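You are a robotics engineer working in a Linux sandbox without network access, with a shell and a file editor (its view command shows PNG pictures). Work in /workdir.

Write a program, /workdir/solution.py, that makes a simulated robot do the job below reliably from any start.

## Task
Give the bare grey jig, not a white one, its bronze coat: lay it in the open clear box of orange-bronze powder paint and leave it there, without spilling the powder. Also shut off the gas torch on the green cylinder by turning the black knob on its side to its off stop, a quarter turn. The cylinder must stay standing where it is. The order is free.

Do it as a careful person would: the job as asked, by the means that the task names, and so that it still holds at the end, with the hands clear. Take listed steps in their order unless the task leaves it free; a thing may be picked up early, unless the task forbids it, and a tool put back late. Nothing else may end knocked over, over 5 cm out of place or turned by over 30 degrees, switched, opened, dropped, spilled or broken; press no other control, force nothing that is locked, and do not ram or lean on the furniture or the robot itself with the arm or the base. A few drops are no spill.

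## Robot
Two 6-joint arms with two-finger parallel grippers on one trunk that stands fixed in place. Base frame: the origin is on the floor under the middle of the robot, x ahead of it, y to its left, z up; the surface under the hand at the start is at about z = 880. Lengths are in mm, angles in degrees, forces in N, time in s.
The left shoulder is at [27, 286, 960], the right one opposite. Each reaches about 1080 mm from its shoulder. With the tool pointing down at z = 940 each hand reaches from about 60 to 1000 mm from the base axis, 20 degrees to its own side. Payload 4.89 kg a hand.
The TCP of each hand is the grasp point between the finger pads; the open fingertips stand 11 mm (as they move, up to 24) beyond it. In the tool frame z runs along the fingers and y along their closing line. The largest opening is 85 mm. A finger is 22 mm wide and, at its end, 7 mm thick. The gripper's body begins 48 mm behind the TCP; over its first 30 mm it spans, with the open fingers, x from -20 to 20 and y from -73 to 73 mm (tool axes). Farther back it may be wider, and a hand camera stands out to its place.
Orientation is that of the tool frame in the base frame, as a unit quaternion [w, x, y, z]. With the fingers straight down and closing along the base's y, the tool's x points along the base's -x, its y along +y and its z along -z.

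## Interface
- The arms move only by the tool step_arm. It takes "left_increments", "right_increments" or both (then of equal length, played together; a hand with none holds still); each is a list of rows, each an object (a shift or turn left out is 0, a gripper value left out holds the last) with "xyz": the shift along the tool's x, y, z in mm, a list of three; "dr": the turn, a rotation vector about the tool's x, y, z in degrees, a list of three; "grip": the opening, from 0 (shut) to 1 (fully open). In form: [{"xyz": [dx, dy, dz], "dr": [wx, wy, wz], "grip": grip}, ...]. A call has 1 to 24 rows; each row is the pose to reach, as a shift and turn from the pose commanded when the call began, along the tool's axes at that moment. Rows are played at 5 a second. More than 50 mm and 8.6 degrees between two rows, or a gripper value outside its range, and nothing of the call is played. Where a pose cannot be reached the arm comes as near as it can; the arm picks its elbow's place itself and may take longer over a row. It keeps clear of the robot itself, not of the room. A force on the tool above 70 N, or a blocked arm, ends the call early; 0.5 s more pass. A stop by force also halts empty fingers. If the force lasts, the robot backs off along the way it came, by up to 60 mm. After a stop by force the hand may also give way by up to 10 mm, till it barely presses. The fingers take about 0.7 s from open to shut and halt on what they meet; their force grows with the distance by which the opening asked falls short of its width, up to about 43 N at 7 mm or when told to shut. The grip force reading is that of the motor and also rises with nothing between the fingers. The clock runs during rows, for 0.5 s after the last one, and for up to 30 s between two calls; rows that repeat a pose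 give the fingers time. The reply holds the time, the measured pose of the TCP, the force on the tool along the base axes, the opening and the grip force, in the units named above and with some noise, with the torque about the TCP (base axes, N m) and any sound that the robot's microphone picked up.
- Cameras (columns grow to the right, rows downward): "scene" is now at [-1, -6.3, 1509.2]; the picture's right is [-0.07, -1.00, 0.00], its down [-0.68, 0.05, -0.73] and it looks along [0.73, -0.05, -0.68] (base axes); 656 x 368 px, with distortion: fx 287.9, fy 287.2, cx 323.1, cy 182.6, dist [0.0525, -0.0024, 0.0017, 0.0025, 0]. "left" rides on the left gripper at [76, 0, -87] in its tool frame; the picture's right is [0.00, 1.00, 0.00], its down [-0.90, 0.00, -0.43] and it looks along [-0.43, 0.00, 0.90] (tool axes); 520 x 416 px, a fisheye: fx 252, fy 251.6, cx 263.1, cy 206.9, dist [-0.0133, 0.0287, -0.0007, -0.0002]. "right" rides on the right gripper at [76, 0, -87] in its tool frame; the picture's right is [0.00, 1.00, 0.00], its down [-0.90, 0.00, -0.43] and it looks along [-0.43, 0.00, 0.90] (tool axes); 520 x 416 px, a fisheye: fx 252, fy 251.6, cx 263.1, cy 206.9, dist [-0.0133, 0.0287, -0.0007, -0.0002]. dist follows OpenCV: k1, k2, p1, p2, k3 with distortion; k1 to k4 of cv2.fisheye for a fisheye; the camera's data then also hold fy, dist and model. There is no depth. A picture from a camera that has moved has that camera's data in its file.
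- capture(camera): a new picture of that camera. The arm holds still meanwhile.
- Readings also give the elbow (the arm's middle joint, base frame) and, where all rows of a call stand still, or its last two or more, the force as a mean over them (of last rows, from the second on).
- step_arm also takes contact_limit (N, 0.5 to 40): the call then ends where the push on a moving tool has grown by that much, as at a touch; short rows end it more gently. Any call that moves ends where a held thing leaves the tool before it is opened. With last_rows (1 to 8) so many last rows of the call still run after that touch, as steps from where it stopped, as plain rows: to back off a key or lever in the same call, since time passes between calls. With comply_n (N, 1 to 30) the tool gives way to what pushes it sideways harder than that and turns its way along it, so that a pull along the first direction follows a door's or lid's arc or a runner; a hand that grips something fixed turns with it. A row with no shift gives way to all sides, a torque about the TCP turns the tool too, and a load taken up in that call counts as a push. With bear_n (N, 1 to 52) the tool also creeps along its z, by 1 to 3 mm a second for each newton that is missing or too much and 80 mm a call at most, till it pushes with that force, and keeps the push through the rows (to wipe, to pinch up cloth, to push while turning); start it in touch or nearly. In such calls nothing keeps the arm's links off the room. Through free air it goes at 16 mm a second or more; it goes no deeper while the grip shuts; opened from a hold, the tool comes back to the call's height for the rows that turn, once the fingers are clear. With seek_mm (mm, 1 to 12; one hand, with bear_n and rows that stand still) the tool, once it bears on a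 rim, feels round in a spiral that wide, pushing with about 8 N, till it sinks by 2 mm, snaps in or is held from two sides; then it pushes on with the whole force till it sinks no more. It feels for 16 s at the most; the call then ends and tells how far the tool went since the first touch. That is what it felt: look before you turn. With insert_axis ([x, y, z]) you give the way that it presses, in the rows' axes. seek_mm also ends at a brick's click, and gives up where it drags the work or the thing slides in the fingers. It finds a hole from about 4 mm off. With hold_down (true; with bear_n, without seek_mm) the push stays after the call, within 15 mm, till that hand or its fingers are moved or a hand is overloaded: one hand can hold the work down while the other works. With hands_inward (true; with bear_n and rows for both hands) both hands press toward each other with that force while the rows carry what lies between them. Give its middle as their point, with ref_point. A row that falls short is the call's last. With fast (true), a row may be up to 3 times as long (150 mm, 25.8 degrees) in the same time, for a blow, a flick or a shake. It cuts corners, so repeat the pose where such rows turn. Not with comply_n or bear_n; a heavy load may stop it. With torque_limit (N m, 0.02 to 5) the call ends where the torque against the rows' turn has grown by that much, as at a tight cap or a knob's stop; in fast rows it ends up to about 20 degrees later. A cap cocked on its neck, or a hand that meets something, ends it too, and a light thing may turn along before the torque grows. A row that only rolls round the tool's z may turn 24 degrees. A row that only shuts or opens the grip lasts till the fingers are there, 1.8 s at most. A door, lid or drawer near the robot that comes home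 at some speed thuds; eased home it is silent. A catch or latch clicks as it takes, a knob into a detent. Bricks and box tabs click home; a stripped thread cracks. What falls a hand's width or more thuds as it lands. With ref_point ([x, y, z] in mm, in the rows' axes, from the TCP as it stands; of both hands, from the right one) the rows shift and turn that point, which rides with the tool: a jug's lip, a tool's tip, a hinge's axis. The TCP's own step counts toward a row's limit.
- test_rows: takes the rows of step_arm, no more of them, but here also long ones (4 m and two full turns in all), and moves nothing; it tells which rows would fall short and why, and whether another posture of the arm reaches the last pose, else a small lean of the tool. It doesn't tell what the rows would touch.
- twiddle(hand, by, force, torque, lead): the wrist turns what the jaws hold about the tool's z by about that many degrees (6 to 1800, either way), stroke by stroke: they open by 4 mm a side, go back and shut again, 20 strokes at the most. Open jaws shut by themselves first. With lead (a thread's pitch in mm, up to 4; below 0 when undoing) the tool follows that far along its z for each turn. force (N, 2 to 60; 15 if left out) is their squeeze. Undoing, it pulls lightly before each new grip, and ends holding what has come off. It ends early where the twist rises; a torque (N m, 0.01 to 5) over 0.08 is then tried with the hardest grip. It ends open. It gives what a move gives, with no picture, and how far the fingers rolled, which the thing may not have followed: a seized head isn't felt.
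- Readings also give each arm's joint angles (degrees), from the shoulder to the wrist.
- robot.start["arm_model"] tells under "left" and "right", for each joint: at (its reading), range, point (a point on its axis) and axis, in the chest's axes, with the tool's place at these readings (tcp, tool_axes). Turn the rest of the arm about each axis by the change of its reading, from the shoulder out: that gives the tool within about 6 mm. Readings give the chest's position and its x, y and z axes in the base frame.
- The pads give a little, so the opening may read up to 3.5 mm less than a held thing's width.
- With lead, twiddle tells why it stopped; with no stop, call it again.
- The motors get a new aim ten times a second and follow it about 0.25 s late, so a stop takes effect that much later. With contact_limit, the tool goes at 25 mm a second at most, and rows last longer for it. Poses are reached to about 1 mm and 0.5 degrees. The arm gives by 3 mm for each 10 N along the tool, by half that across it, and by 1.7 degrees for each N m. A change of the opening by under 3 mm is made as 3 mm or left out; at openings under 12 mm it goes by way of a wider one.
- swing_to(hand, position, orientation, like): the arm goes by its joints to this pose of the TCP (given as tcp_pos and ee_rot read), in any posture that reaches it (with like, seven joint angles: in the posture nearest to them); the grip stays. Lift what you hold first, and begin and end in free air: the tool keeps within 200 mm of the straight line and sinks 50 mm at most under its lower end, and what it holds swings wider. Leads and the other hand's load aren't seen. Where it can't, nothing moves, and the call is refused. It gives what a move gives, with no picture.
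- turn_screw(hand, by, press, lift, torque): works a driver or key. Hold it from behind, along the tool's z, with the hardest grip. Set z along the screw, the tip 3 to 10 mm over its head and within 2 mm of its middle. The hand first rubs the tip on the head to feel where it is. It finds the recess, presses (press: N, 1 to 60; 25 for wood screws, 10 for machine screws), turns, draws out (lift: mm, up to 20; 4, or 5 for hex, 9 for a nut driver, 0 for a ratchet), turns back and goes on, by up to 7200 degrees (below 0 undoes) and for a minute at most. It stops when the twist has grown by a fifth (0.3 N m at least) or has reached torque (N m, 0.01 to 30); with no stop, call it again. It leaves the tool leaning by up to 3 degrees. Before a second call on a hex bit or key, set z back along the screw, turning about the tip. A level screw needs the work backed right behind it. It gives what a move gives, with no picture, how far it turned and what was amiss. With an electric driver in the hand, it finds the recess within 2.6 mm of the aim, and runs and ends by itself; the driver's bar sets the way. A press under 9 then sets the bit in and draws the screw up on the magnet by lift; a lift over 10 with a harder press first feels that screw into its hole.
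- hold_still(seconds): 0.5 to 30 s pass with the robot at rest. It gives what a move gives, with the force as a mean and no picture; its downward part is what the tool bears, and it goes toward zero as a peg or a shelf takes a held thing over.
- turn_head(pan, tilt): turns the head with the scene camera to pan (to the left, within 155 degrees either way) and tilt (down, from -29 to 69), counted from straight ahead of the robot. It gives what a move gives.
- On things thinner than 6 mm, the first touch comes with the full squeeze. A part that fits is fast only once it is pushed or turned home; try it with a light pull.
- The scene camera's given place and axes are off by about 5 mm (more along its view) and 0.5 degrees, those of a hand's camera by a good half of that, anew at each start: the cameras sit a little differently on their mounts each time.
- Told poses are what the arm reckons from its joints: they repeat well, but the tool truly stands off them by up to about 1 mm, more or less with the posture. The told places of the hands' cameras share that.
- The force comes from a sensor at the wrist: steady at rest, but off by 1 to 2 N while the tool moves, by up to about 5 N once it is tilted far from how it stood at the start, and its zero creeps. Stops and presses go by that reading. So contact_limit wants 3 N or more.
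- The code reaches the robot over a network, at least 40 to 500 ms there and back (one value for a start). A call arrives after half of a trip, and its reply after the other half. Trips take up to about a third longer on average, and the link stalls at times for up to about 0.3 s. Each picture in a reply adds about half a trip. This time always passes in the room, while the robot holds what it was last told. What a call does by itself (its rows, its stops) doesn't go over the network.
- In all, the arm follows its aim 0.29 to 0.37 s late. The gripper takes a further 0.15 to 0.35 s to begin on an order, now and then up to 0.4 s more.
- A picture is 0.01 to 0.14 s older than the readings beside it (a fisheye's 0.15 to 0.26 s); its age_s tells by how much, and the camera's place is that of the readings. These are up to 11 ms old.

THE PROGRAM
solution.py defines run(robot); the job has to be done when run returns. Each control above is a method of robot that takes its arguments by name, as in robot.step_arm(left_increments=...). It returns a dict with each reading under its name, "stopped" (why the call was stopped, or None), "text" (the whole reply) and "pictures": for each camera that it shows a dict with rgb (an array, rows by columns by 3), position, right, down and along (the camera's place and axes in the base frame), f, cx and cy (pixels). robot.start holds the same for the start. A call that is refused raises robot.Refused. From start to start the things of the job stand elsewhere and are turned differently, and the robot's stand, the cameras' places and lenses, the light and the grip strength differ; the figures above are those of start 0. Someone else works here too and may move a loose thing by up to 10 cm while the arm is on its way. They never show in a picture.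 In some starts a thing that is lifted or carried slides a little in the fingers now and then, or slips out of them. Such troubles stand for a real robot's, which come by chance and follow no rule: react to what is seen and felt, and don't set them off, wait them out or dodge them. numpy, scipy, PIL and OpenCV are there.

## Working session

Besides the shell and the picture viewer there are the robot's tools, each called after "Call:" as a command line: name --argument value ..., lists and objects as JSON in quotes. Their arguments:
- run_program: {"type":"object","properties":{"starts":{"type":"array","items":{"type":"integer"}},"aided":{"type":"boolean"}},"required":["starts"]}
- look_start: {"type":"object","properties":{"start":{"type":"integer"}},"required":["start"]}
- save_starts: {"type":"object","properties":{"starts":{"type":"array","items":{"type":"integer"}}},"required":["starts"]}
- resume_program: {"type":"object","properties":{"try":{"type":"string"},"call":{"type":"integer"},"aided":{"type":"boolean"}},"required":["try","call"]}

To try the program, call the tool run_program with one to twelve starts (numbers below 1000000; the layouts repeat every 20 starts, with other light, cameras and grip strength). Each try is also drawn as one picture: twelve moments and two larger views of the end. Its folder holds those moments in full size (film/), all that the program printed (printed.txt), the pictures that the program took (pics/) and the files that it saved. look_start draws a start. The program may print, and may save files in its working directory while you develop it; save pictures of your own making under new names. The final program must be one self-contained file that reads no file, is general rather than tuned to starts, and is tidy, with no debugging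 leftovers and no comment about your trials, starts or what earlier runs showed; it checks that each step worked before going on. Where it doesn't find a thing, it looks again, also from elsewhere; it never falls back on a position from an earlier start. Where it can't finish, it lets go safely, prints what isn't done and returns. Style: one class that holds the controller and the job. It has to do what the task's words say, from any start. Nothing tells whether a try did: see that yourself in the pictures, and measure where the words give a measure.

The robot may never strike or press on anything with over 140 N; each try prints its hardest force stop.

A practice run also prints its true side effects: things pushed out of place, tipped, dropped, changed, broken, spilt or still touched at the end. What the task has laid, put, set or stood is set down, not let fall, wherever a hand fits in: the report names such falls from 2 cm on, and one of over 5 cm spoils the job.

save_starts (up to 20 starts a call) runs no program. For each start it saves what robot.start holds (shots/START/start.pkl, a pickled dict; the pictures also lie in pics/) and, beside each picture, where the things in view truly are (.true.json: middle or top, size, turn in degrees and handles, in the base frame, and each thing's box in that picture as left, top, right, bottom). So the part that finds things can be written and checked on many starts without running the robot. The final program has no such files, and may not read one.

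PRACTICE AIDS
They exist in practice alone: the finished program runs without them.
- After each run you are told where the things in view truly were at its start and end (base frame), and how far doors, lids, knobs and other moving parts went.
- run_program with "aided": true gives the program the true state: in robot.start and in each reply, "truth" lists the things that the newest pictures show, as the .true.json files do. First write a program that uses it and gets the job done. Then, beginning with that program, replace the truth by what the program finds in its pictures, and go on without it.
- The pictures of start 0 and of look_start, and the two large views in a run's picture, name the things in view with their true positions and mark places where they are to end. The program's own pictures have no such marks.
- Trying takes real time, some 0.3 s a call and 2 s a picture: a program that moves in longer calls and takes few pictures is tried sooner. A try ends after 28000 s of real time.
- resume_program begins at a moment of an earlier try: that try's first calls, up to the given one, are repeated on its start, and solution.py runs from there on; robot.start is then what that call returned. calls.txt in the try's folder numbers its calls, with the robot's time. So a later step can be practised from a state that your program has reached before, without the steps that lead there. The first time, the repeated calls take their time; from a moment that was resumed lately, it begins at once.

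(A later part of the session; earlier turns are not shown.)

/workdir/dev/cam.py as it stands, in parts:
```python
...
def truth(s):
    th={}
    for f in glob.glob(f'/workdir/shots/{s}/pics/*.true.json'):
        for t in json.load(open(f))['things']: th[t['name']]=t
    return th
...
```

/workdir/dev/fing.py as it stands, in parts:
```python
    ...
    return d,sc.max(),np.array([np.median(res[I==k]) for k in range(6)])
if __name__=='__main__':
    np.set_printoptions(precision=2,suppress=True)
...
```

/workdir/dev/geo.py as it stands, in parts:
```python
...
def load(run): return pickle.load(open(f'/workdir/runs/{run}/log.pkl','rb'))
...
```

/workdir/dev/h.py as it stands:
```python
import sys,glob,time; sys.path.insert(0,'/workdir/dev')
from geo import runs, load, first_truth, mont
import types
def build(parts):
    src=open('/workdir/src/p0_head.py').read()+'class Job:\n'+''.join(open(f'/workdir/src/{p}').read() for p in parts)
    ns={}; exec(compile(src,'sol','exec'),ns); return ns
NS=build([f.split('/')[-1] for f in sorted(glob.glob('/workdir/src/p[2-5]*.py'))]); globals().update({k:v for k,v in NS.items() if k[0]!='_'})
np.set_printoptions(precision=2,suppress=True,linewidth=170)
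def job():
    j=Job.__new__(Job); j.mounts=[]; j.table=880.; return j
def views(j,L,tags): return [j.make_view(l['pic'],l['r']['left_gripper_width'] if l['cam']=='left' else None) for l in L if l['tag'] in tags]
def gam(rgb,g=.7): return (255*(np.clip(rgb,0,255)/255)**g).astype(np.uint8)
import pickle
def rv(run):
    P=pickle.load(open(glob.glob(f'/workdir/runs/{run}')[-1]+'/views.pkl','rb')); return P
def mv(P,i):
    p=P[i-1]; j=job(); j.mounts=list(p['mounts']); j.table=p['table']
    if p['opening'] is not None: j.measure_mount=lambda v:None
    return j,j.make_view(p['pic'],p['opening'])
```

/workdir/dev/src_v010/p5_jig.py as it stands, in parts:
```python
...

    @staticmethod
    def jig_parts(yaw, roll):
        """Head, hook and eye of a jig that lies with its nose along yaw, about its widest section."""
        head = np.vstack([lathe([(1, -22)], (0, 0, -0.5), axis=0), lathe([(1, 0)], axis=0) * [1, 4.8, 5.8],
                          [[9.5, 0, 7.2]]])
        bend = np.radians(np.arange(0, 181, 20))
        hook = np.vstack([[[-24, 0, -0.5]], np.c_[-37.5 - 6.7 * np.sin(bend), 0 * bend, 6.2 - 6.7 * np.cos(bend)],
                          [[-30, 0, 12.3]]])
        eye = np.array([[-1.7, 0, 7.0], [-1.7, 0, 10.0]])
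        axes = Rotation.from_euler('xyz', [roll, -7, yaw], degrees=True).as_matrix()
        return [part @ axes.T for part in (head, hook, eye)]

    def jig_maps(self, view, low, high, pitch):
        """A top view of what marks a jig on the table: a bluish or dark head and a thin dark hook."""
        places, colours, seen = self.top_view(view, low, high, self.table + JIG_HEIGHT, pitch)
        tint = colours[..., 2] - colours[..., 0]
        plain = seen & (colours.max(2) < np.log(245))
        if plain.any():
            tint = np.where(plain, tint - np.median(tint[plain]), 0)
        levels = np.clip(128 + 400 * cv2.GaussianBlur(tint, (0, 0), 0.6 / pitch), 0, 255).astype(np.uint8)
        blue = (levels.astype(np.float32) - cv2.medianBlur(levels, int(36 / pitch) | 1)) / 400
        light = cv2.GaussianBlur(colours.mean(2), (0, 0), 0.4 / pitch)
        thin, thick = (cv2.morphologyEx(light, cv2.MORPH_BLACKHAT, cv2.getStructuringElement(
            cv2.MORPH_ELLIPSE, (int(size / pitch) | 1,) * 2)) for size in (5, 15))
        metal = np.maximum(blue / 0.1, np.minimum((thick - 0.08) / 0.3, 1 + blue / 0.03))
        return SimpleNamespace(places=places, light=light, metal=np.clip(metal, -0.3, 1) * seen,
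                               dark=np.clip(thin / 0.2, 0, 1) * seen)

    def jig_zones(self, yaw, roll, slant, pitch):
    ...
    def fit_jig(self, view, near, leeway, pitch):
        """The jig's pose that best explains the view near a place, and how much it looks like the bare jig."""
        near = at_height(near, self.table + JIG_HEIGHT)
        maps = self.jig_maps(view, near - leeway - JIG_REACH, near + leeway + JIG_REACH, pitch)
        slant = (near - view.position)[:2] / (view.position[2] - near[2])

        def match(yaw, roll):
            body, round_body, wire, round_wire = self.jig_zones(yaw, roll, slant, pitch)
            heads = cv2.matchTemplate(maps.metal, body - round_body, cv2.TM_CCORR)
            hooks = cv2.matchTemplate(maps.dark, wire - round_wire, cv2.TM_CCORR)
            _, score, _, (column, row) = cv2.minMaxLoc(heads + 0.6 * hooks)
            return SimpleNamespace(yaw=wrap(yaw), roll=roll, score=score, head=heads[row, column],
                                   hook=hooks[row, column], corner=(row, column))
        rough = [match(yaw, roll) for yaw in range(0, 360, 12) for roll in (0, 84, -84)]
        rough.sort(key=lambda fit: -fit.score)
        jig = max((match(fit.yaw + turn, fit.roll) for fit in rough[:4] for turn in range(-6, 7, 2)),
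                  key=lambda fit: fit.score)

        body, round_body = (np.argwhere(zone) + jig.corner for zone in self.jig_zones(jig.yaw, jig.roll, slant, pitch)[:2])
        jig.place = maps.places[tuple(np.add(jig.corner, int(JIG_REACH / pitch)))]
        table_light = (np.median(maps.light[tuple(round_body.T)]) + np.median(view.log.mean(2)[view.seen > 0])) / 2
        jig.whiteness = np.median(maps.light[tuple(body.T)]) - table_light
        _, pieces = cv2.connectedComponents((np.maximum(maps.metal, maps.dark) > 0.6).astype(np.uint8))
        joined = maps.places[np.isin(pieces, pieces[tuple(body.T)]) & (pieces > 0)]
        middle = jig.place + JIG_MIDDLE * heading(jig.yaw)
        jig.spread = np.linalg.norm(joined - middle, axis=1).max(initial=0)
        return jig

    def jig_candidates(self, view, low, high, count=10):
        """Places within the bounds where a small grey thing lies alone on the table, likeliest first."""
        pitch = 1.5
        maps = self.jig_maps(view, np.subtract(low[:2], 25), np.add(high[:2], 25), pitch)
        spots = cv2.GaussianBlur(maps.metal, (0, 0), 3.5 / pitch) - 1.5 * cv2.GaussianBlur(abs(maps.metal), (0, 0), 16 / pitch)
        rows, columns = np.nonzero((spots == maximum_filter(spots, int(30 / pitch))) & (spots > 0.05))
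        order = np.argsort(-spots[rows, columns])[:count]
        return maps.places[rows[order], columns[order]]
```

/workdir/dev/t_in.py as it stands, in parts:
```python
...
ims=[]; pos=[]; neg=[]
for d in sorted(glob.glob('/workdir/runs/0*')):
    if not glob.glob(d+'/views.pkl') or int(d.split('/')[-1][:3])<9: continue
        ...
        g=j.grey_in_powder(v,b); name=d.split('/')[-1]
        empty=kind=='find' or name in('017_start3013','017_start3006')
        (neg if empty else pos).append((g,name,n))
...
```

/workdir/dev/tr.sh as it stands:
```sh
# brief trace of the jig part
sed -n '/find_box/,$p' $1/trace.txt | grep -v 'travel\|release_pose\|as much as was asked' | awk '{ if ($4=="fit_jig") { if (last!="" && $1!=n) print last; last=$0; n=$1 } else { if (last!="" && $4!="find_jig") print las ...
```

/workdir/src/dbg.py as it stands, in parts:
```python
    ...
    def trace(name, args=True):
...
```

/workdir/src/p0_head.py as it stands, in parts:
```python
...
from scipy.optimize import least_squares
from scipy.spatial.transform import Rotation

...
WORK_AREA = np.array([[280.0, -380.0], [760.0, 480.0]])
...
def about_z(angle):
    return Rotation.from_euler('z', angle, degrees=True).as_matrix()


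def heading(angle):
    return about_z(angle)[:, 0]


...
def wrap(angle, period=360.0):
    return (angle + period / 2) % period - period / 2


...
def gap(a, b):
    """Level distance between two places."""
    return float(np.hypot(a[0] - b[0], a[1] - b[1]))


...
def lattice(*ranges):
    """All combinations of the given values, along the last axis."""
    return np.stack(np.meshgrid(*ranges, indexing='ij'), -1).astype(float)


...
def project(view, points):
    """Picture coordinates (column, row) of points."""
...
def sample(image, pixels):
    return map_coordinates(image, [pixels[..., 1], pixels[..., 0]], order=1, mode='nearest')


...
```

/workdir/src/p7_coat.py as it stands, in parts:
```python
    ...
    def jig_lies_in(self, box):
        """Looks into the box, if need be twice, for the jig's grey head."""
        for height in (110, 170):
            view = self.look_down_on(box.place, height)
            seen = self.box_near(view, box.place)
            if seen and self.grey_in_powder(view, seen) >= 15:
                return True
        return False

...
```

View /workdir/pics/a.png

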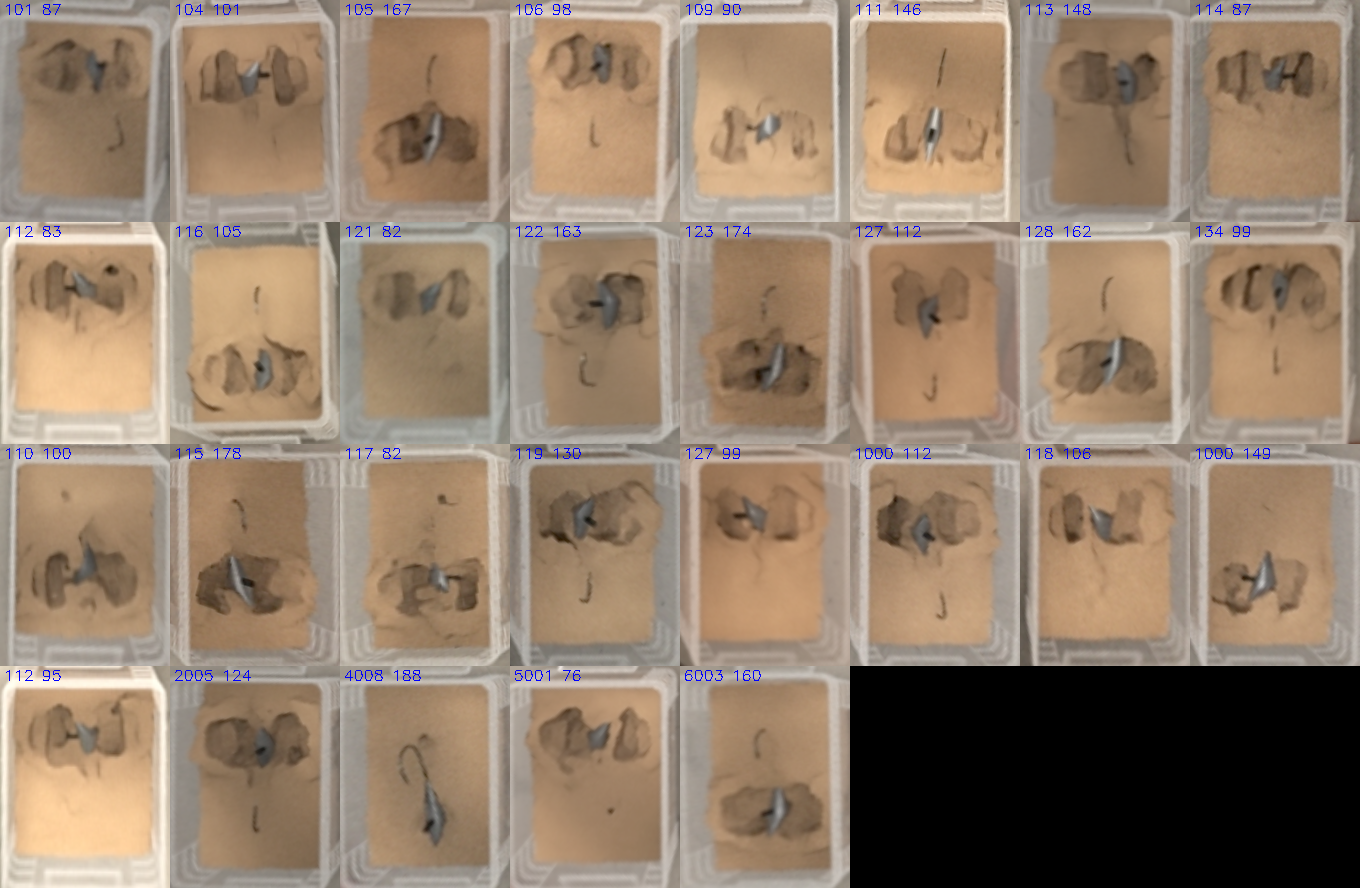

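```bash
cd /workdir; sed -i 's/self.grey_in_powder(view, seen) >= 15/self.grey_in_powder(view, seen) >= 25/' src/p7_coat.py; cat dev/t_jig2.py dev/t_neg.py; nproc; grep -A3 SIM runs/017_start2005/trace.txt | cut -c1-200; sh dev/tr.sh runs/017_start2005 | sed -n '/SIM/,$p' | head -12;  sh dev/tr.sh runs/013_start1000 | sed -n '/SIM/,$p' | head -8; grep 'p13 fit_jig' runs/013_start1000/trace.txt | cut -c1-170
```

```text
from h import *
from cam import truth
import re
def org(t): return np.array(t['centre'])+17.5*heading(t['yaw'])
def sv(j,v,J,lab):
    C=j.jig_candidates(v,*WORK_AREA); F=[j.fit_jig(v,c,16,1.) for c in C]
    ok=[i for i,f in enumerate(F) if gap(f.place,J)<25]; rest=[f for i,f in enumerate(F) if i not in ok and f.head>.45 and f.hook>.25 and f.whiteness<.35]
    f=F[ok[0]] if ok else j.fit_jig(v,J,16,1.)
    print(lab,ok[:1],'h%.2f k%.2f w%.2f'%(f.head,f.hook,f.whiteness),[(o.place[:2].round().astype(int).tolist(),'%.2f %.2f %.2f'%(o.head,o.hook,o.whiteness)) for o in rest],end=' | ')
for d in sorted(glob.glob('/workdir/runs/'+sys.argv[1])):
    s=int(d.split('start')[1]); t=truth(s%20)['bare jig']; J=org(t); P=rv(d.split('/')[-1]); tr=open(d+'/trace.txt').read()
    tr=tr[:tr.index('pick_jig')] if 'pick_jig' in tr else tr
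    idx=sorted({int(i) for i in re.findall(r' p(\d+) fit_jig',tr)})
    j,v=mv(P,idx[0]); sv(j,v,J,s)
    for i in idx[-2:]:
        j,v=mv(P,i); f=j.fit_jig(v,J,25,.6); print('[%.0f %.0f] %.0f r%d h%.2f k%.2f w%.2f s%.0f'%(*(f.place-J)[:2],wrap(f.yaw-t['yaw']),f.roll,f.head,f.hook,f.whiteness,f.spread),end=' | ')
    print()
from h import *
def org(t): return np.array(t['centre'])+17.5*heading(t['yaw'])
N=[]
for run in runs()[:8]:
    L=load(run); T=first_truth(L); j=job(); views(j,L,['side']); J=org(T['bare jig']); C=np.array(T['propane cylinder']['centre'])
    for v in views(j,L,['white'])+views(j,L,['box'])[:1]:
        spots=list(j.jig_candidates(v,v.position-[100,200,0],v.position+[250,200,0],4))+[C+[-45,y,0] for y in (235,280,330,380)]
        for c in spots:
            f=j.fit_jig(v,c,25,.8)
            if gap(f.place,J)>30: N.append((round(f.score,2),round(float(f.head),2),round(float(f.hook),2),round(float(f.whiteness),2),round(f.spread),(f.place-C)[:2].round().tolist()))
N=sorted(set(map(str,N)),reverse=True)
print([n for n in N if eval(n)[3]>.25][:4]); print([n for n in N if eval(n)[3]<=.25][:10])
print('passing',[n for n in map(eval,N) if n[3]<.18 and n[1]>.5 and n[0]>(.9 if n[4]<42 else 1.15)]); print('alone',[n for n in map(eval,N) if n[4]<42][:5])
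2
SIM drop at [698.4 176.9 949.2]
75 t162.8 p12 travel ([652.4, 176.9, 1019.1],0) -> None w 0.0
78 t166.3 p13 fit_jig  -> {yaw=-128.00 roll=84 score=0.49 head=0.36 hook=0.21 place=[886.9, 171.4, 884.1] whiteness=0.24 spread=19.45} w 85.3
78 t166.3 p13 fit_jig  -> {yaw=-124.00 roll=84 score=1.16 head=0.69 hook=0.79 place=[651.9, 240.9, 884.1] whiteness=-0.30 spread=27.13} w 85.3
SIM drop at [698.4 176.9 949.2]
78 p13 fit_jig  {yaw=-150.00 roll=84 score=0.29 head=0.25 hook=0.06 [576.9, 95.9] wh=0.52 spread=13.86} w 85.3
81 p14 find_jig  {yaw=-126.00 roll=84 score=1.29 head=0.75 hook=0.91 [651.1, 241.3] wh=-0.32 spread=27.51} w 85.3
85 p15 fit_jig  {yaw=-124.00 roll=84 score=1.20 head=0.70 hook=0.83 [652.1, 241.1] wh=-0.35 spread=26.45} w 36.0
87 p15 feel_down (-7) -0.15 w 36.0
92 p15 pick_jig  True w 9.7
98 p16 spot_box  {[821.5, 187.5] yaw=63.00 score=0.90} w 9.7
100 p16 feel_down (2) 5.55 w 9.7
102 p16 lay_jig  True w 22.0
106 p17 spot_box  {[826.0, 186.0] yaw=63.00 score=0.77} w 85.3
106 p17 grey_in_powder  233 w 85.3
106 p17 jig_lies_in  True w 85.3
SIM drop at [583.2  93.1 969.4]
79 p13 fit_jig  {yaw=168.00 roll=0 score=0.12 head=0.08 hook=0.08 [513.7, 64.6] wh=0.31 spread=0.00} w 85.3
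82 p14 fit_jig  {yaw=-80.00 roll=84 score=0.61 head=0.39 hook=0.37 [716.2, 110.4] wh=0.24 spread=78.86} w 85.3
85 p15 fit_jig  {yaw=160.00 roll=0 score=0.51 head=0.47 hook=0.07 [680.5, 216.5] wh=-0.05 spread=72.46} w 85.3
88 p16 find_jig  {yaw=-120.00 roll=-84 score=1.25 head=0.72 hook=0.89 [611.1, 165.9] wh=-0.26 spread=25.99} w 85.3
92 p17 fit_jig  {yaw=-118.00 roll=-84 score=1.15 head=0.69 hook=0.77 [611.5, 166.3] wh=-0.24 spread=27.20} w 36.4
94 p17 feel_down (-7) -1.55 w 36.4
99 p17 pick_jig  True w 17.7
79 t171.9 p13 fit_jig  -> {yaw=-116.00 roll=-84 score=0.82 head=0.77 hook=0.08 place=[612.7, 165.1, 885.6] whiteness=-0.18 spread=24.88} w 85.3
79 t171.9 p13 fit_jig  -> {yaw=-84.00 roll=84 score=0.79 head=0.47 hook=0.52 place=[715.2, 116.6, 885.6] whiteness=0.29 spread=71.15} w 85.3
79 t171.9 p13 fit_jig  -> {yaw=-78.00 roll=0 score=0.77 head=0.44 hook=0.55 place=[741.2, 17.1, 885.6] whiteness=0.52 spread=31.70} w 85.3
79 t171.9 p13 fit_jig  -> {yaw=118.00 roll=-84 score=0.68 head=0.36 hook=0.54 place=[697.2, 173.6, 885.6] whiteness=-0.02 spread=53.60} w 85.3
79 t171.9 p13 fit_jig  -> {yaw=0.00 roll=-84 score=0.22 head=0.22 hook=0.00 place=[461.2, 112.6, 885.6] whiteness=0.20 spread=20.62} w 85.3
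79 t171.9 p13 fit_jig  -> {yaw=-78.00 roll=84 score=0.33 head=0.18 hook=0.26 place=[735.7, 62.1, 885.6] whiteness=0.07 spread=29.96} w 85.3
79 t171.9 p13 fit_jig  -> {yaw=-8.00 roll=0 score=0.18 head=0.18 hook=-0.01 place=[392.2, 0.6, 885.6] whiteness=0.30 spread=5.43} w 85.3
79 t171.9 p13 fit_jig  -> {yaw=-140.00 roll=84 score=0.21 head=0.13 hook=0.15 place=[412.2, 161.1, 885.6] whiteness=0.24 spread=14.86} w 85.3
79 t171.9 p13 fit_jig  -> {yaw=168.00 roll=0 score=0.12 head=0.08 hook=0.08 place=[513.7, 64.6, 885.6] whiteness=0.31 spread=0.00} w 85.3
```

```bash
cd /workdir; cat > dev/t_all.py <<'E'
from h import *
from cam import truth
import re, cv2
cv2.setNumThreads(1)
from multiprocessing import Pool
def org(t): return np.array(t['centre'])+17.5*heading(t['yaw'])
def one(d):
    name=d.split('/')[-1]; s=int(d.split('start')[1]); t=truth(s%20)['bare jig']; J=org(t); P=rv(name); tr=open(d+'/trace.txt').read()
    nb=int(re.search(r' p(\d+) find_box',tr).group(1))
    tr=tr[:tr.index('pick_jig')] if 'pick_jig' in tr else tr
    idx=sorted({int(i) for i in re.findall(r' p(\d+) fit_jig',tr)}); out=[]
    j,v=mv(P,idx[0]); C=j.jig_candidates(v,*WORK_AREA); F=[j.fit_jig(v,c,16,1.) for c in C]
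    for i,f in enumerate(F): out.append(('far+' if gap(f.place,J)<15 else 'far-',name,i,f))
    for i in idx[-2:]:
        j,v=mv(P,i); f=j.fit_jig(v,J,25,.6); out.append(('near+' if gap(f.place,J)<8 and abs(wrap(f.yaw-t['yaw']))<15 else 'nearBAD',name,i,f))
    j,v=mv(P,nb); c=v.position-[60,0,0]
    for k in j.jig_candidates(v,c-[160,200,0],c+[100,200,0],6):
        f=j.fit_jig(v,k,25,.8)
        if gap(f.place,J)>30: out.append(('near-',name,nb,f))
    return out
def fs(f): return 's%.2f h%.2f k%.2f w%.2f sp%.0f [%.0f %.0f]'%(f.score,f.head,f.hook,f.whiteness,f.spread,*f.place[:2])
if __name__=='__main__':
    ds=[d for d in sorted(glob.glob('/workdir/runs/0*')) if glob.glob(d+'/views.pkl') and int(d.split('/')[-1][:3])>=9 and 'pick_jig' in open(d+'/trace.txt').read()]
    ds=list({d.split('start')[1]:d for d in ds}.values())
    R=sum(Pool(2).map(one,ds),[]); pickle.dump(R,open('/tmp/R.pkl','wb'))
    for kind,key,n in (('far+',lambda r:r[3].score,4),('far+',lambda r:r[3].head,2),('far-',lambda r:-r[3].score,5),('near+',lambda r:r[3].score,4),('near+',lambda r:r[3].head,3),('near+',lambda r:-r[3].whiteness,2),('nearBAD',lambda r:0,5),('near-',lambda r:-r[3].score,8)):
        L=sorted([r for r in R if r[0]==kind],key=key); print(kind,len({r[1] for r in L}),'of',len(ds))
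        for r in L[:n]: print('   ',r[1],r[2],fs(r[3]))
    for name,J,idx in (('017_start3006',[742,1,885],(13,15,16,19)),('017_start3013',[742,-59,885],(13,)),('013_start1000',[611,166,885],(13,16))):
        P=rv(name)
        for i in idx:
            j,v=mv(P,i); f=j.fit_jig(v,np.array(J,float),25,.6); print(name,i,fs(f),f.yaw,f.roll)
E
time python dev/t_all.py
```

```text
far+ 28 of 28
    017_start3006 0 s0.86 h0.68 k0.30 w0.26 sp34 [452 -102]
    012_start119 0 s0.86 h0.51 k0.59 w-0.05 sp26 [404 -107]
    010_start116 1 s0.89 h0.65 k0.41 w0.23 sp34 [600 362]
    009_start106 1 s0.90 h0.71 k0.32 w0.22 sp33 [449 -101]
far+ 28 of 28
    017_start1000 0 s0.93 h0.50 k0.71 w-0.03 sp27 [452 144]
    012_start119 0 s0.86 h0.51 k0.59 w-0.05 sp26 [404 -107]
far- 28 of 28
    012_start119 1 s0.99 h0.82 k0.29 w0.52 sp30 [740 16]
    009_start104 1 s0.97 h0.77 k0.34 w0.44 sp27 [690 118]
    009_start113 2 s0.92 h0.79 k0.23 w0.49 sp30 [740 17]
    010_start134 0 s0.90 h0.78 k0.20 w0.43 sp27 [742 118]
    017_start2005 1 s0.89 h0.72 k0.29 w0.46 sp28 [739 117]
near+ 28 of 28
    017_start1000 12 s0.77 h0.64 k0.21 w-0.12 sp27 [450 144]
    012_start117 12 s0.87 h0.56 k0.53 w-0.20 sp30 [599 180]
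    017_start3006 12 s1.03 h0.48 k0.92 w-0.29 sp30 [452 -98]
    009_start106 12 s1.06 h0.51 k0.91 w-0.36 sp32 [449 -99]
near+ 28 of 28
    017_start3006 12 s1.03 h0.48 k0.92 w-0.29 sp30 [452 -98]
    009_start106 12 s1.06 h0.51 k0.91 w-0.36 sp32 [449 -99]
    012_start117 12 s0.87 h0.56 k0.53 w-0.20 sp30 [599 180]
near+ 28 of 28
    017_start3013 12 s1.29 h0.70 k0.97 w0.01 sp30 [573 -238]
    009_start113 12 s1.28 h0.69 k0.97 w-0.00 sp30 [573 -238]
nearBAD 1 of 28
    017_start6003 12 s0.07 h0.03 k0.06 w-0.14 sp0 [551 -1]
near- 28 of 28
    009_start104 9 s1.19 h0.67 k0.87 w0.53 sp27 [688 117]
    012_start119 9 s1.18 h0.69 k0.81 w0.28 sp69 [736 18]
    017_start2005 9 s1.17 h0.65 k0.88 w0.53 sp27 [737 116]
    009_start113 9 s1.16 h0.69 k0.78 w0.45 sp27 [736 18]
    017_start4008 9 s1.16 h0.61 k0.91 w0.48 sp74 [736 67]
    010_start123 9 s1.13 h0.60 k0.89 w0.39 sp59 [737 118]
    009_start114 9 s1.12 h0.61 k0.85 w0.41 sp24 [738 117]
    010_start121 9 s1.12 h0.63 k0.81 w0.42 sp25 [735 19]
017_start3006 13 s0.94 h0.61 k0.55 w-0.13 sp48 [748 2] 150.0 0
017_start3006 15 s0.91 h0.49 k0.70 w-0.17 sp37 [754 -2] 162.0 -84
017_start3006 16 s0.87 h0.49 k0.63 w0.33 sp103 [738 19] -78.0 0
017_start3006 19 s0.78 h0.68 k0.17 w-0.09 sp27 [742 -2] -172.0 0
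017_start3013 13 s0.92 h0.64 k0.47 w-0.08 sp28 [746 -60] 70.0 -84
013_start1000 13 s0.82 h0.78 k0.07 w-0.19 sp25 [613 165] -116.0 -84
013_start1000 16 s1.26 h0.73 k0.89 w-0.26 sp26 [611 165] -118.0 -84
real	1m27.246s
user	2m30.078s
sys	0m0.499s
```

```bash
cd /workdir; python - <<'E'
def sub(path, old, new):
    s=open(path).read(); assert s.count(old)==1, (path, old, s.count(old))
    open(path,'w').write(s.replace(old,new))
sub('src/p5_jig.py','''        """A top view of what marks a jig on the table: a bluish or dark head and a thin dark hook."""
''','''        """A top view of what marks the bare jig: a bluish or dark head that is not white, and a thin dark hook."""
''')
sub('src/p5_jig.py','''        levels = np.clip(128 + 400 * cv2.GaussianBlur(tint, (0, 0), 0.6 / pitch), 0, 255).astype(np.uint8)
        blue = (levels.astype(np.float32) - cv2.medianBlur(levels, int(36 / pitch) | 1)) / 400
        light = cv2.GaussianBlur(colours.mean(2), (0, 0), 0.4 / pitch)
''','''        light = cv2.GaussianBlur(colours.mean(2), (0, 0), 0.4 / pitch)

        def against_table(image, gain):
            levels = np.clip(128 + gain * cv2.GaussianBlur(image, (0, 0), 0.6 / pitch), 0, 255).astype(np.uint8)
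            return (levels.astype(np.float32) - cv2.medianBlur(levels, int(36 / pitch) | 1)) / gain
        blue, white = against_table(tint, 400), against_table(light - 4, 80)
''')
sub('src/p5_jig.py','''        return SimpleNamespace(places=places, light=light, metal''','''        metal = np.minimum(metal, np.maximum((0.35 - white) / 0.15, 0))
        return SimpleNamespace(places=places, light=light, metal''')
E
time python dev/t_all.py
```

```text
far+ 24 of 28
    009_start113 2 s0.54 h0.54 k-0.00 w-0.04 sp51 [578 -243]
    017_start3013 1 s0.54 h0.54 k0.01 w-0.03 sp54 [578 -247]
    010_start128 9 s0.60 h0.29 k0.52 w0.06 sp38 [594 -109]
    009_start109 2 s0.75 h0.37 k0.64 w-0.07 sp26 [513 -75]
far+ 24 of 28
    010_start128 9 s0.60 h0.29 k0.52 w0.06 sp38 [594 -109]
    017_start1000 4 s0.80 h0.31 k0.82 w-0.04 sp28 [451 144]
far- 28 of 28
    010_start122 0 s0.76 h0.52 k0.41 w-0.01 sp63 [698 223]
    017_start4008 5 s0.74 h0.23 k0.85 w-0.18 sp29 [305 35]
    012_start117 4 s0.74 h0.25 k0.82 w-0.21 sp66 [314 37]
    009_start111 8 s0.73 h0.33 k0.67 w0.19 sp31 [509 -51]
    017_start6003 4 s0.73 h0.65 k0.14 w-0.03 sp24 [406 180]
near+ 28 of 28
    017_start1000 12 s0.54 h0.36 k0.30 w-0.44 sp21 [446 152]
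    012_start117 12 s0.72 h0.43 k0.49 w-0.49 sp32 [596 185]
    009_start111 12 s0.98 h0.47 k0.84 w-0.13 sp30 [523 91]
    017_start4008 12 s0.99 h0.41 k0.95 w-0.07 sp31 [593 -110]
near+ 28 of 28
    017_start1000 12 s0.54 h0.36 k0.30 w-0.44 sp21 [446 152]
    017_start4008 12 s0.99 h0.41 k0.95 w-0.07 sp31 [593 -110]
    012_start117 12 s0.72 h0.43 k0.49 w-0.49 sp32 [596 185]
near+ 28 of 28
    017_start3013 12 s1.04 h0.46 k0.97 w0.01 sp30 [573 -238]
    009_start113 12 s1.05 h0.47 k0.97 w-0.00 sp30 [573 -238]
nearBAD 1 of 28
    017_start6003 12 s0.07 h0.03 k0.06 w-0.14 sp0 [551 -1]
near- 28 of 28
    012_start119 9 s1.18 h0.69 k0.81 w0.28 sp69 [736 18]
    017_start4008 9 s1.13 h0.58 k0.91 w0.48 sp74 [736 67]
    010_start123 9 s1.13 h0.60 k0.89 w0.39 sp59 [737 118]
    009_start114 9 s1.12 h0.61 k0.85 w0.41 sp24 [738 117]
    010_start121 9 s1.12 h0.63 k0.81 w0.42 sp25 [735 19]
    009_start113 9 s1.11 h0.64 k0.78 w0.45 sp27 [736 18]
    012_start127 9 s1.10 h0.61 k0.81 w0.35 sp26 [737 117]
    010_start122 9 s1.09 h0.57 k0.86 w0.43 sp23 [737 68]
017_start3006 13 s0.90 h0.57 k0.55 w-0.13 sp48 [748 2] 150.0 0
017_start3006 15 s0.92 h0.50 k0.70 w-0.17 sp37 [754 -2] 162.0 -84
017_start3006 16 s0.88 h0.64 k0.39 w-0.29 sp56 [752 1] 162.0 0
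017_start3006 19 s0.74 h0.68 k0.11 w-0.11 sp26 [742 -2] -174.0 0
017_start3013 13 s0.82 h0.54 k0.47 w-0.08 sp28 [746 -60] 70.0 -84
013_start1000 13 s0.73 h0.69 k0.07 w-0.19 sp25 [613 165] -116.0 -84
013_start1000 16 s1.25 h0.72 k0.89 w-0.26 sp26 [611 165] -118.0 -84
real	1m21.730s
user	2m20.092s
sys	0m0.374s
```

```bash
cd /workdir; cp dev/src_v010/p5_jig.py src/p5_jig.py; cat > dev/t_neg2.py <<'E'
from t_all import *
def two(d):
    name=d.split('/')[-1]; s=int(d.split('start')[1]); J=org(truth(s%20)['bare jig']); P=rv(name); tr=open(d+'/trace.txt').read()
    nb=int(re.search(r' p(\d+) find_box',tr).group(1)); out=[]
    idx=[nb]+[int(i) for i in re.findall(r' p(\d+) grey_in',tr)][-1:]
    if s in (3006,): idx+=[15,16,18]; J=np.array([748,0,885.])
    if s in (3013,): J=np.array([746,-60,885.]); idx=idx[1:]
    for i in idx:
        j,v=mv(P,i); c=v.position-[-40,0,0]
        for k in j.jig_candidates(v,c-[170,200,0],c+[170,200,0],8):
            f=j.fit_jig(v,k,16,1.)
            if f.head<.45 or f.hook<.2 or f.whiteness>.35: continue
            f=j.fit_jig(v,f.place,12,.6)
            if gap(f.place,J)>20: out.append((name,i,f,gap(f.place,eval(re.findall(r'find_box  -> .place=(\[.*?\])',tr)[-1]))))
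    return out
ds=[d for d in sorted(glob.glob('/workdir/runs/0*')) if glob.glob(d+'/views.pkl') and int(d.split('/')[-1][:3])>=9 and 'pick_jig' in open(d+'/trace.txt').read()]
ds=list({d.split('start')[1]:d for d in ds}.values())
R=sum(Pool(2).map(two,ds),[])
for r in sorted([r for r in R if r[2].whiteness<.18],key=lambda r:-r[2].score)[:22]: print(r[0],r[1],fs(r[2]),round(r[3]))
P=rv('017_start3006'); j,v=mv(P,16); print(fs(j.fit_jig(v,np.array([753.7,-2.1,885]),12,.6)))
E
time python dev/t_neg2.py
```

```text
009_start111 14 s1.21 h0.67 k0.90 w-0.11 sp34 [572 -6] 22
017_start4008 13 s1.15 h0.71 k0.73 w-0.33 sp29 [850 167] 31
017_start5001 9 s1.05 h0.50 k0.93 w-0.08 sp36 [722 84] 123
009_start114 9 s1.04 h0.51 k0.89 w-0.16 sp30 [723 182] 139
009_start101 9 s1.03 h0.51 k0.86 w-0.02 sp35 [722 84] 122
017_start3013 13 s1.01 h0.61 k0.66 w-0.23 sp88 [717 98] 121
017_start5001 16 s0.98 h0.66 k0.54 w-0.15 sp33 [721 87] 125
009_start113 14 s0.98 h0.60 k0.62 w-0.11 sp95 [717 100] 120
010_start121 14 s0.97 h0.67 k0.48 w-0.10 sp33 [718 91] 127
012_start119 14 s0.96 h0.63 k0.56 w-0.30 sp71 [719 97] 141
012_start127 9 s0.96 h0.57 k0.65 w-0.26 sp56 [719 196] 140
009_start106 14 s0.96 h0.57 k0.65 w-0.25 sp72 [718 94] 149
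017_start3006 9 s0.96 h0.42 k0.91 w0.17 sp29 [722 84] 140
012_start119 14 s0.96 h0.63 k0.56 w-0.30 sp70 [719 96] 140
012_start117 9 s0.95 h0.44 k0.85 w0.06 sp103 [772 186] 105
017_start1000 9 s0.95 h0.53 k0.69 w-0.09 sp75 [718 94] 150
017_start2005 17 s0.94 h0.45 k0.82 w-0.12 sp35 [723 184] 100
009_start106 9 s0.94 h0.52 k0.70 w-0.10 sp70 [717 97] 153
017_start3006 9 s0.94 h0.40 k0.89 w0.16 sp30 [722 83] 139
017_start1000 9 s0.93 h0.41 k0.86 w0.10 sp87 [722 81] 139
009_start105 14 s0.92 h0.52 k0.67 w-0.07 sp34 [720 188] 103
009_start106 14 s0.91 h0.39 k0.86 w-0.04 sp85 [722 84] 140
s0.84 h0.57 k0.46 w-0.31 sp61 [741 -1]
real	1m17.017s
user	2m23.887s
sys	0m0.235s
```

```bash
cd /workdir; python - <<'E'
def sub(path, old, new):
    s=open(path).read(); assert s.count(old)==1, (path, old, s.count(old))
    open(path,'w').write(s.replace(old,new))
sub('src/p5_jig.py','''    def jig_candidates(''','''    @staticmethod
    def runs_on(view, jig):
        """The contrast of whatever goes on in line beyond a fit's ends, as a tool or an edge does and no jig."""
        light, contrasts = cv2.GaussianBlur(view.log.mean(2), (0, 0), 0.7), []
        for start, end in ((14, 60), (-50, -90)):
            strip = lattice(np.linspace(start, end, 20), np.arange(-7, 8), [0])[:, :, 0]
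            for turn in range(-16, 17, 4):
                pixels = project(view, strip @ about_z(jig.yaw + turn).T + jig.place)
                across = np.ptp(detrend(sample(light, pixels)), axis=1) * sample(view.seen, pixels).min(1)
                contrasts.append(np.percentile(across, 30))
        return max(contrasts)

    def jig_candidates(''')
sub('src/p5_jig.py','''        jig.spread = np.linalg.norm(joined - middle, axis=1).max(initial=0)
''','''        jig.spread = np.linalg.norm(joined - middle, axis=1).max(initial=0)
        jig.runs_on = self.runs_on(view, jig)
''')
sub('src/p0_head.py','''from scipy.spatial''','''from scipy.signal import detrend
from scipy.spatial''')
sub('dev/t_all.py',"""sp%.0f [%.0f %.0f]'%(f.score,f.head,f.hook,f.whiteness,f.spread,""","""sp%.0f ro%.2f [%.0f %.0f]'%(f.score,f.head,f.hook,f.whiteness,f.spread,f.runs_on,""")
sub('dev/t_all.py',"""(('far+',lambda r:r[3].score,4),('far+',lambda r:r[3].head,2),('far-',lambda r:-r[3].score,5),('near+',lambda r:r[3].score,4),('near+',lambda r:r[3].head,3),('near+',lambda r:-r[3].whiteness,2),('nearBAD',lambda r:0,5),('near-',lambda r:-r[3].score,8))""",
"""(('far+',lambda r:-r[3].runs_on,4),('far-',lambda r:-r[3].score*(r[3].runs_on<.22)*(r[3].whiteness<.35),5),('near+',lambda r:-r[3].runs_on,5),('near-',lambda r:-r[3].score*(r[3].runs_on<.22),6))""")
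sub('dev/t_neg2.py',"""key=lambda r:-r[2].score)[:22]""","""key=lambda r:r[2].runs_on+9*(r[2].score<.75))[:14]""")
E
python dev/t_all.py;  python dev/t_neg2.py
```

```text
far+ 28 of 28
    017_start2005 0 s1.14 h0.66 k0.81 w0.02 sp25 ro0.17 [468 156]
    010_start122 0 s1.11 h0.74 k0.62 w0.00 sp26 ro0.13 [492 156]
    010_start121 0 s0.98 h0.64 k0.57 w0.00 sp25 ro0.12 [459 174]
    009_start105 1 s0.94 h0.63 k0.52 w0.05 sp25 ro0.11 [468 154]
far- 28 of 28
    009_start114 0 s0.73 h0.65 k0.14 w0.30 sp40 ro0.20 [710 237]
    017_start6003 5 s0.73 h0.65 k0.14 w-0.03 sp24 ro0.06 [406 180]
    017_start1000 1 s0.72 h0.59 k0.21 w-0.25 sp37 ro0.21 [676 510]
    009_start101 1 s0.69 h0.65 k0.06 w-0.25 sp36 ro0.17 [671 506]
    009_start106 0 s0.69 h0.64 k0.07 w-0.24 sp42 ro0.17 [674 504]
near+ 28 of 28
    017_start2005 12 s1.23 h0.64 k0.98 w-0.15 sp31 ro0.33 [468 155]
    012_start110 12 s1.21 h0.70 k0.84 w-0.23 sp30 ro0.28 [546 9]
    017_start112 12 s1.27 h0.78 k0.82 w-0.36 sp26 ro0.24 [468 209]
    010_start116 12 s1.33 h0.76 k0.96 w-0.48 sp29 ro0.21 [600 358]
    009_start111 12 s1.14 h0.63 k0.84 w-0.13 sp30 ro0.21 [523 91]
near- 28 of 28
    017_start6003 9 s0.85 h0.60 k0.42 w0.49 sp25 ro0.18 [736 118]
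    009_start101 9 s0.72 h0.47 k0.41 w-0.41 sp37 ro0.21 [726 -176]
    012_start110 9 s0.70 h0.39 k0.52 w-0.51 sp59 ro0.20 [720 -90]
    017_start4008 9 s0.70 h0.31 k0.65 w0.17 sp27 ro0.21 [777 119]
    017_start5001 9 s0.69 h0.43 k0.45 w-0.51 sp57 ro0.19 [764 -146]
    010_start121 9 s0.68 h0.51 k0.29 w-0.36 sp31 ro0.19 [722 -179]
017_start3006 13 s0.94 h0.61 k0.55 w-0.13 sp48 ro0.31 [748 2] 150.0 0
017_start3006 15 s0.91 h0.49 k0.70 w-0.17 sp37 ro0.14 [754 -2] 162.0 -84
017_start3006 16 s0.87 h0.49 k0.63 w0.33 sp103 ro0.40 [738 19] -78.0 0
017_start3006 19 s0.78 h0.68 k0.17 w-0.09 sp27 ro0.01 [742 -2] -172.0 0
017_start3013 13 s0.92 h0.64 k0.47 w-0.08 sp28 ro0.20 [746 -60] 70.0 -84
013_start1000 13 s0.82 h0.78 k0.07 w-0.19 sp25 ro0.02 [613 165] -116.0 -84
013_start1000 16 s1.26 h0.73 k0.89 w-0.26 sp26 ro0.09 [611 165] -118.0 -84
010_start128 14 s0.83 h0.53 k0.50 w-0.00 sp36 ro0.05 [848 156] 21
009_start105 14 s0.81 h0.56 k0.42 w-0.11 sp34 ro0.06 [837 202] 21
017_start6003 17 s0.88 h0.62 k0.44 w-0.10 sp30 ro0.07 [828 137] 23
017_start4008 13 s1.15 h0.71 k0.73 w-0.33 sp29 ro0.08 [850 167] 31
009_start113 14 s0.78 h0.65 k0.22 w-0.26 sp25 ro0.09 [821 30] 19
010_start122 14 s0.80 h0.58 k0.36 w-0.27 sp35 ro0.09 [812 93] 15
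010_start116 14 s0.86 h0.66 k0.33 w-0.32 sp29 ro0.09 [840 96] 17
009_start106 14 s0.90 h0.73 k0.28 w-0.45 sp24 ro0.10 [808 -15] 23
010_start134 14 s0.85 h0.70 k0.25 w-0.44 sp26 ro0.11 [817 109] 22
012_start119 14 s0.79 h0.62 k0.28 w-0.33 sp32 ro0.11 [804 4] 20
017_start2005 17 s0.80 h0.61 k0.32 w-0.34 sp25 ro0.12 [821 172] 15
009_start111 14 s1.21 h0.67 k0.90 w-0.11 sp34 ro0.12 [572 -6] 22
017_start2005 9 s0.77 h0.53 k0.40 w-0.13 sp29 ro0.18 [839 303] 117
010_start116 9 s0.75 h0.48 k0.46 w-1.30 sp62 ro0.22 [1004 180] 196
s0.84 h0.57 k0.46 w-0.31 sp61 ro0.31 [741 -1]
```

```bash
cd /workdir; sed -i 's/r\[2\].runs_on+9\*(r\[2\].score<.75))/r[2].runs_on+9*(r[2].score<.75 or r[3]<45))/' dev/t_neg2.py; python dev/t_neg2.py; python - <<'E'
import pickle,numpy as np
R=pickle.load(open('/tmp/R.pkl','rb'))
L=[r[3] for r in R if r[0]=='near+' and r[2]!=12]
for k in ('score','head','hook','whiteness','runs_on'): print(k,np.percentile([getattr(f,k) for f in L],[0,10,50,90,100]).round(2),len(L))
E
```

```text
017_start2005 9 s0.77 h0.53 k0.40 w-0.13 sp29 ro0.18 [839 303] 117
010_start116 9 s0.75 h0.48 k0.46 w-1.30 sp62 ro0.22 [1004 180] 196
010_start122 14 s0.82 h0.56 k0.45 w-0.04 sp25 ro0.22 [839 250] 144
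010_start134 9 s0.81 h0.58 k0.39 w-0.62 sp31 ro0.25 [1030 83] 193
012_start110 14 s0.84 h0.61 k0.37 w-0.11 sp29 ro0.32 [672 133] 128
009_start114 9 s1.04 h0.51 k0.89 w-0.16 sp30 ro0.34 [723 182] 139
010_start121 14 s0.97 h0.67 k0.48 w-0.10 sp33 ro0.35 [718 91] 127
017_start5001 16 s0.98 h0.66 k0.54 w-0.15 sp33 ro0.39 [721 87] 125
010_start128 9 s0.85 h0.48 k0.62 w-0.17 sp91 ro0.40 [711 171] 126
012_start127 9 s0.96 h0.57 k0.65 w-0.26 sp56 ro0.40 [719 196] 140
013_start118 9 s0.84 h0.48 k0.59 w-1.02 sp55 ro0.40 [1017 64] 171
010_start128 9 s0.87 h0.49 k0.63 w-0.17 sp88 ro0.40 [711 170] 126
009_start101 9 s1.03 h0.51 k0.86 w-0.02 sp35 ro0.41 [722 84] 122
009_start101 39 s0.79 h0.56 k0.38 w-0.03 sp30 ro0.42 [719 90] 126
s0.84 h0.57 k0.46 w-0.31 sp61 ro0.31 [741 -1]
score [1.15 1.19 1.29 1.38 1.44] 29
head [0.6  0.68 0.75 0.84 0.87] 29
hook [0.8  0.83 0.89 0.92 0.96] 29
whiteness [-0.41 -0.38 -0.21 -0.07 -0.01] 29
runs_on [0.02 0.02 0.03 0.06 0.07] 29
```

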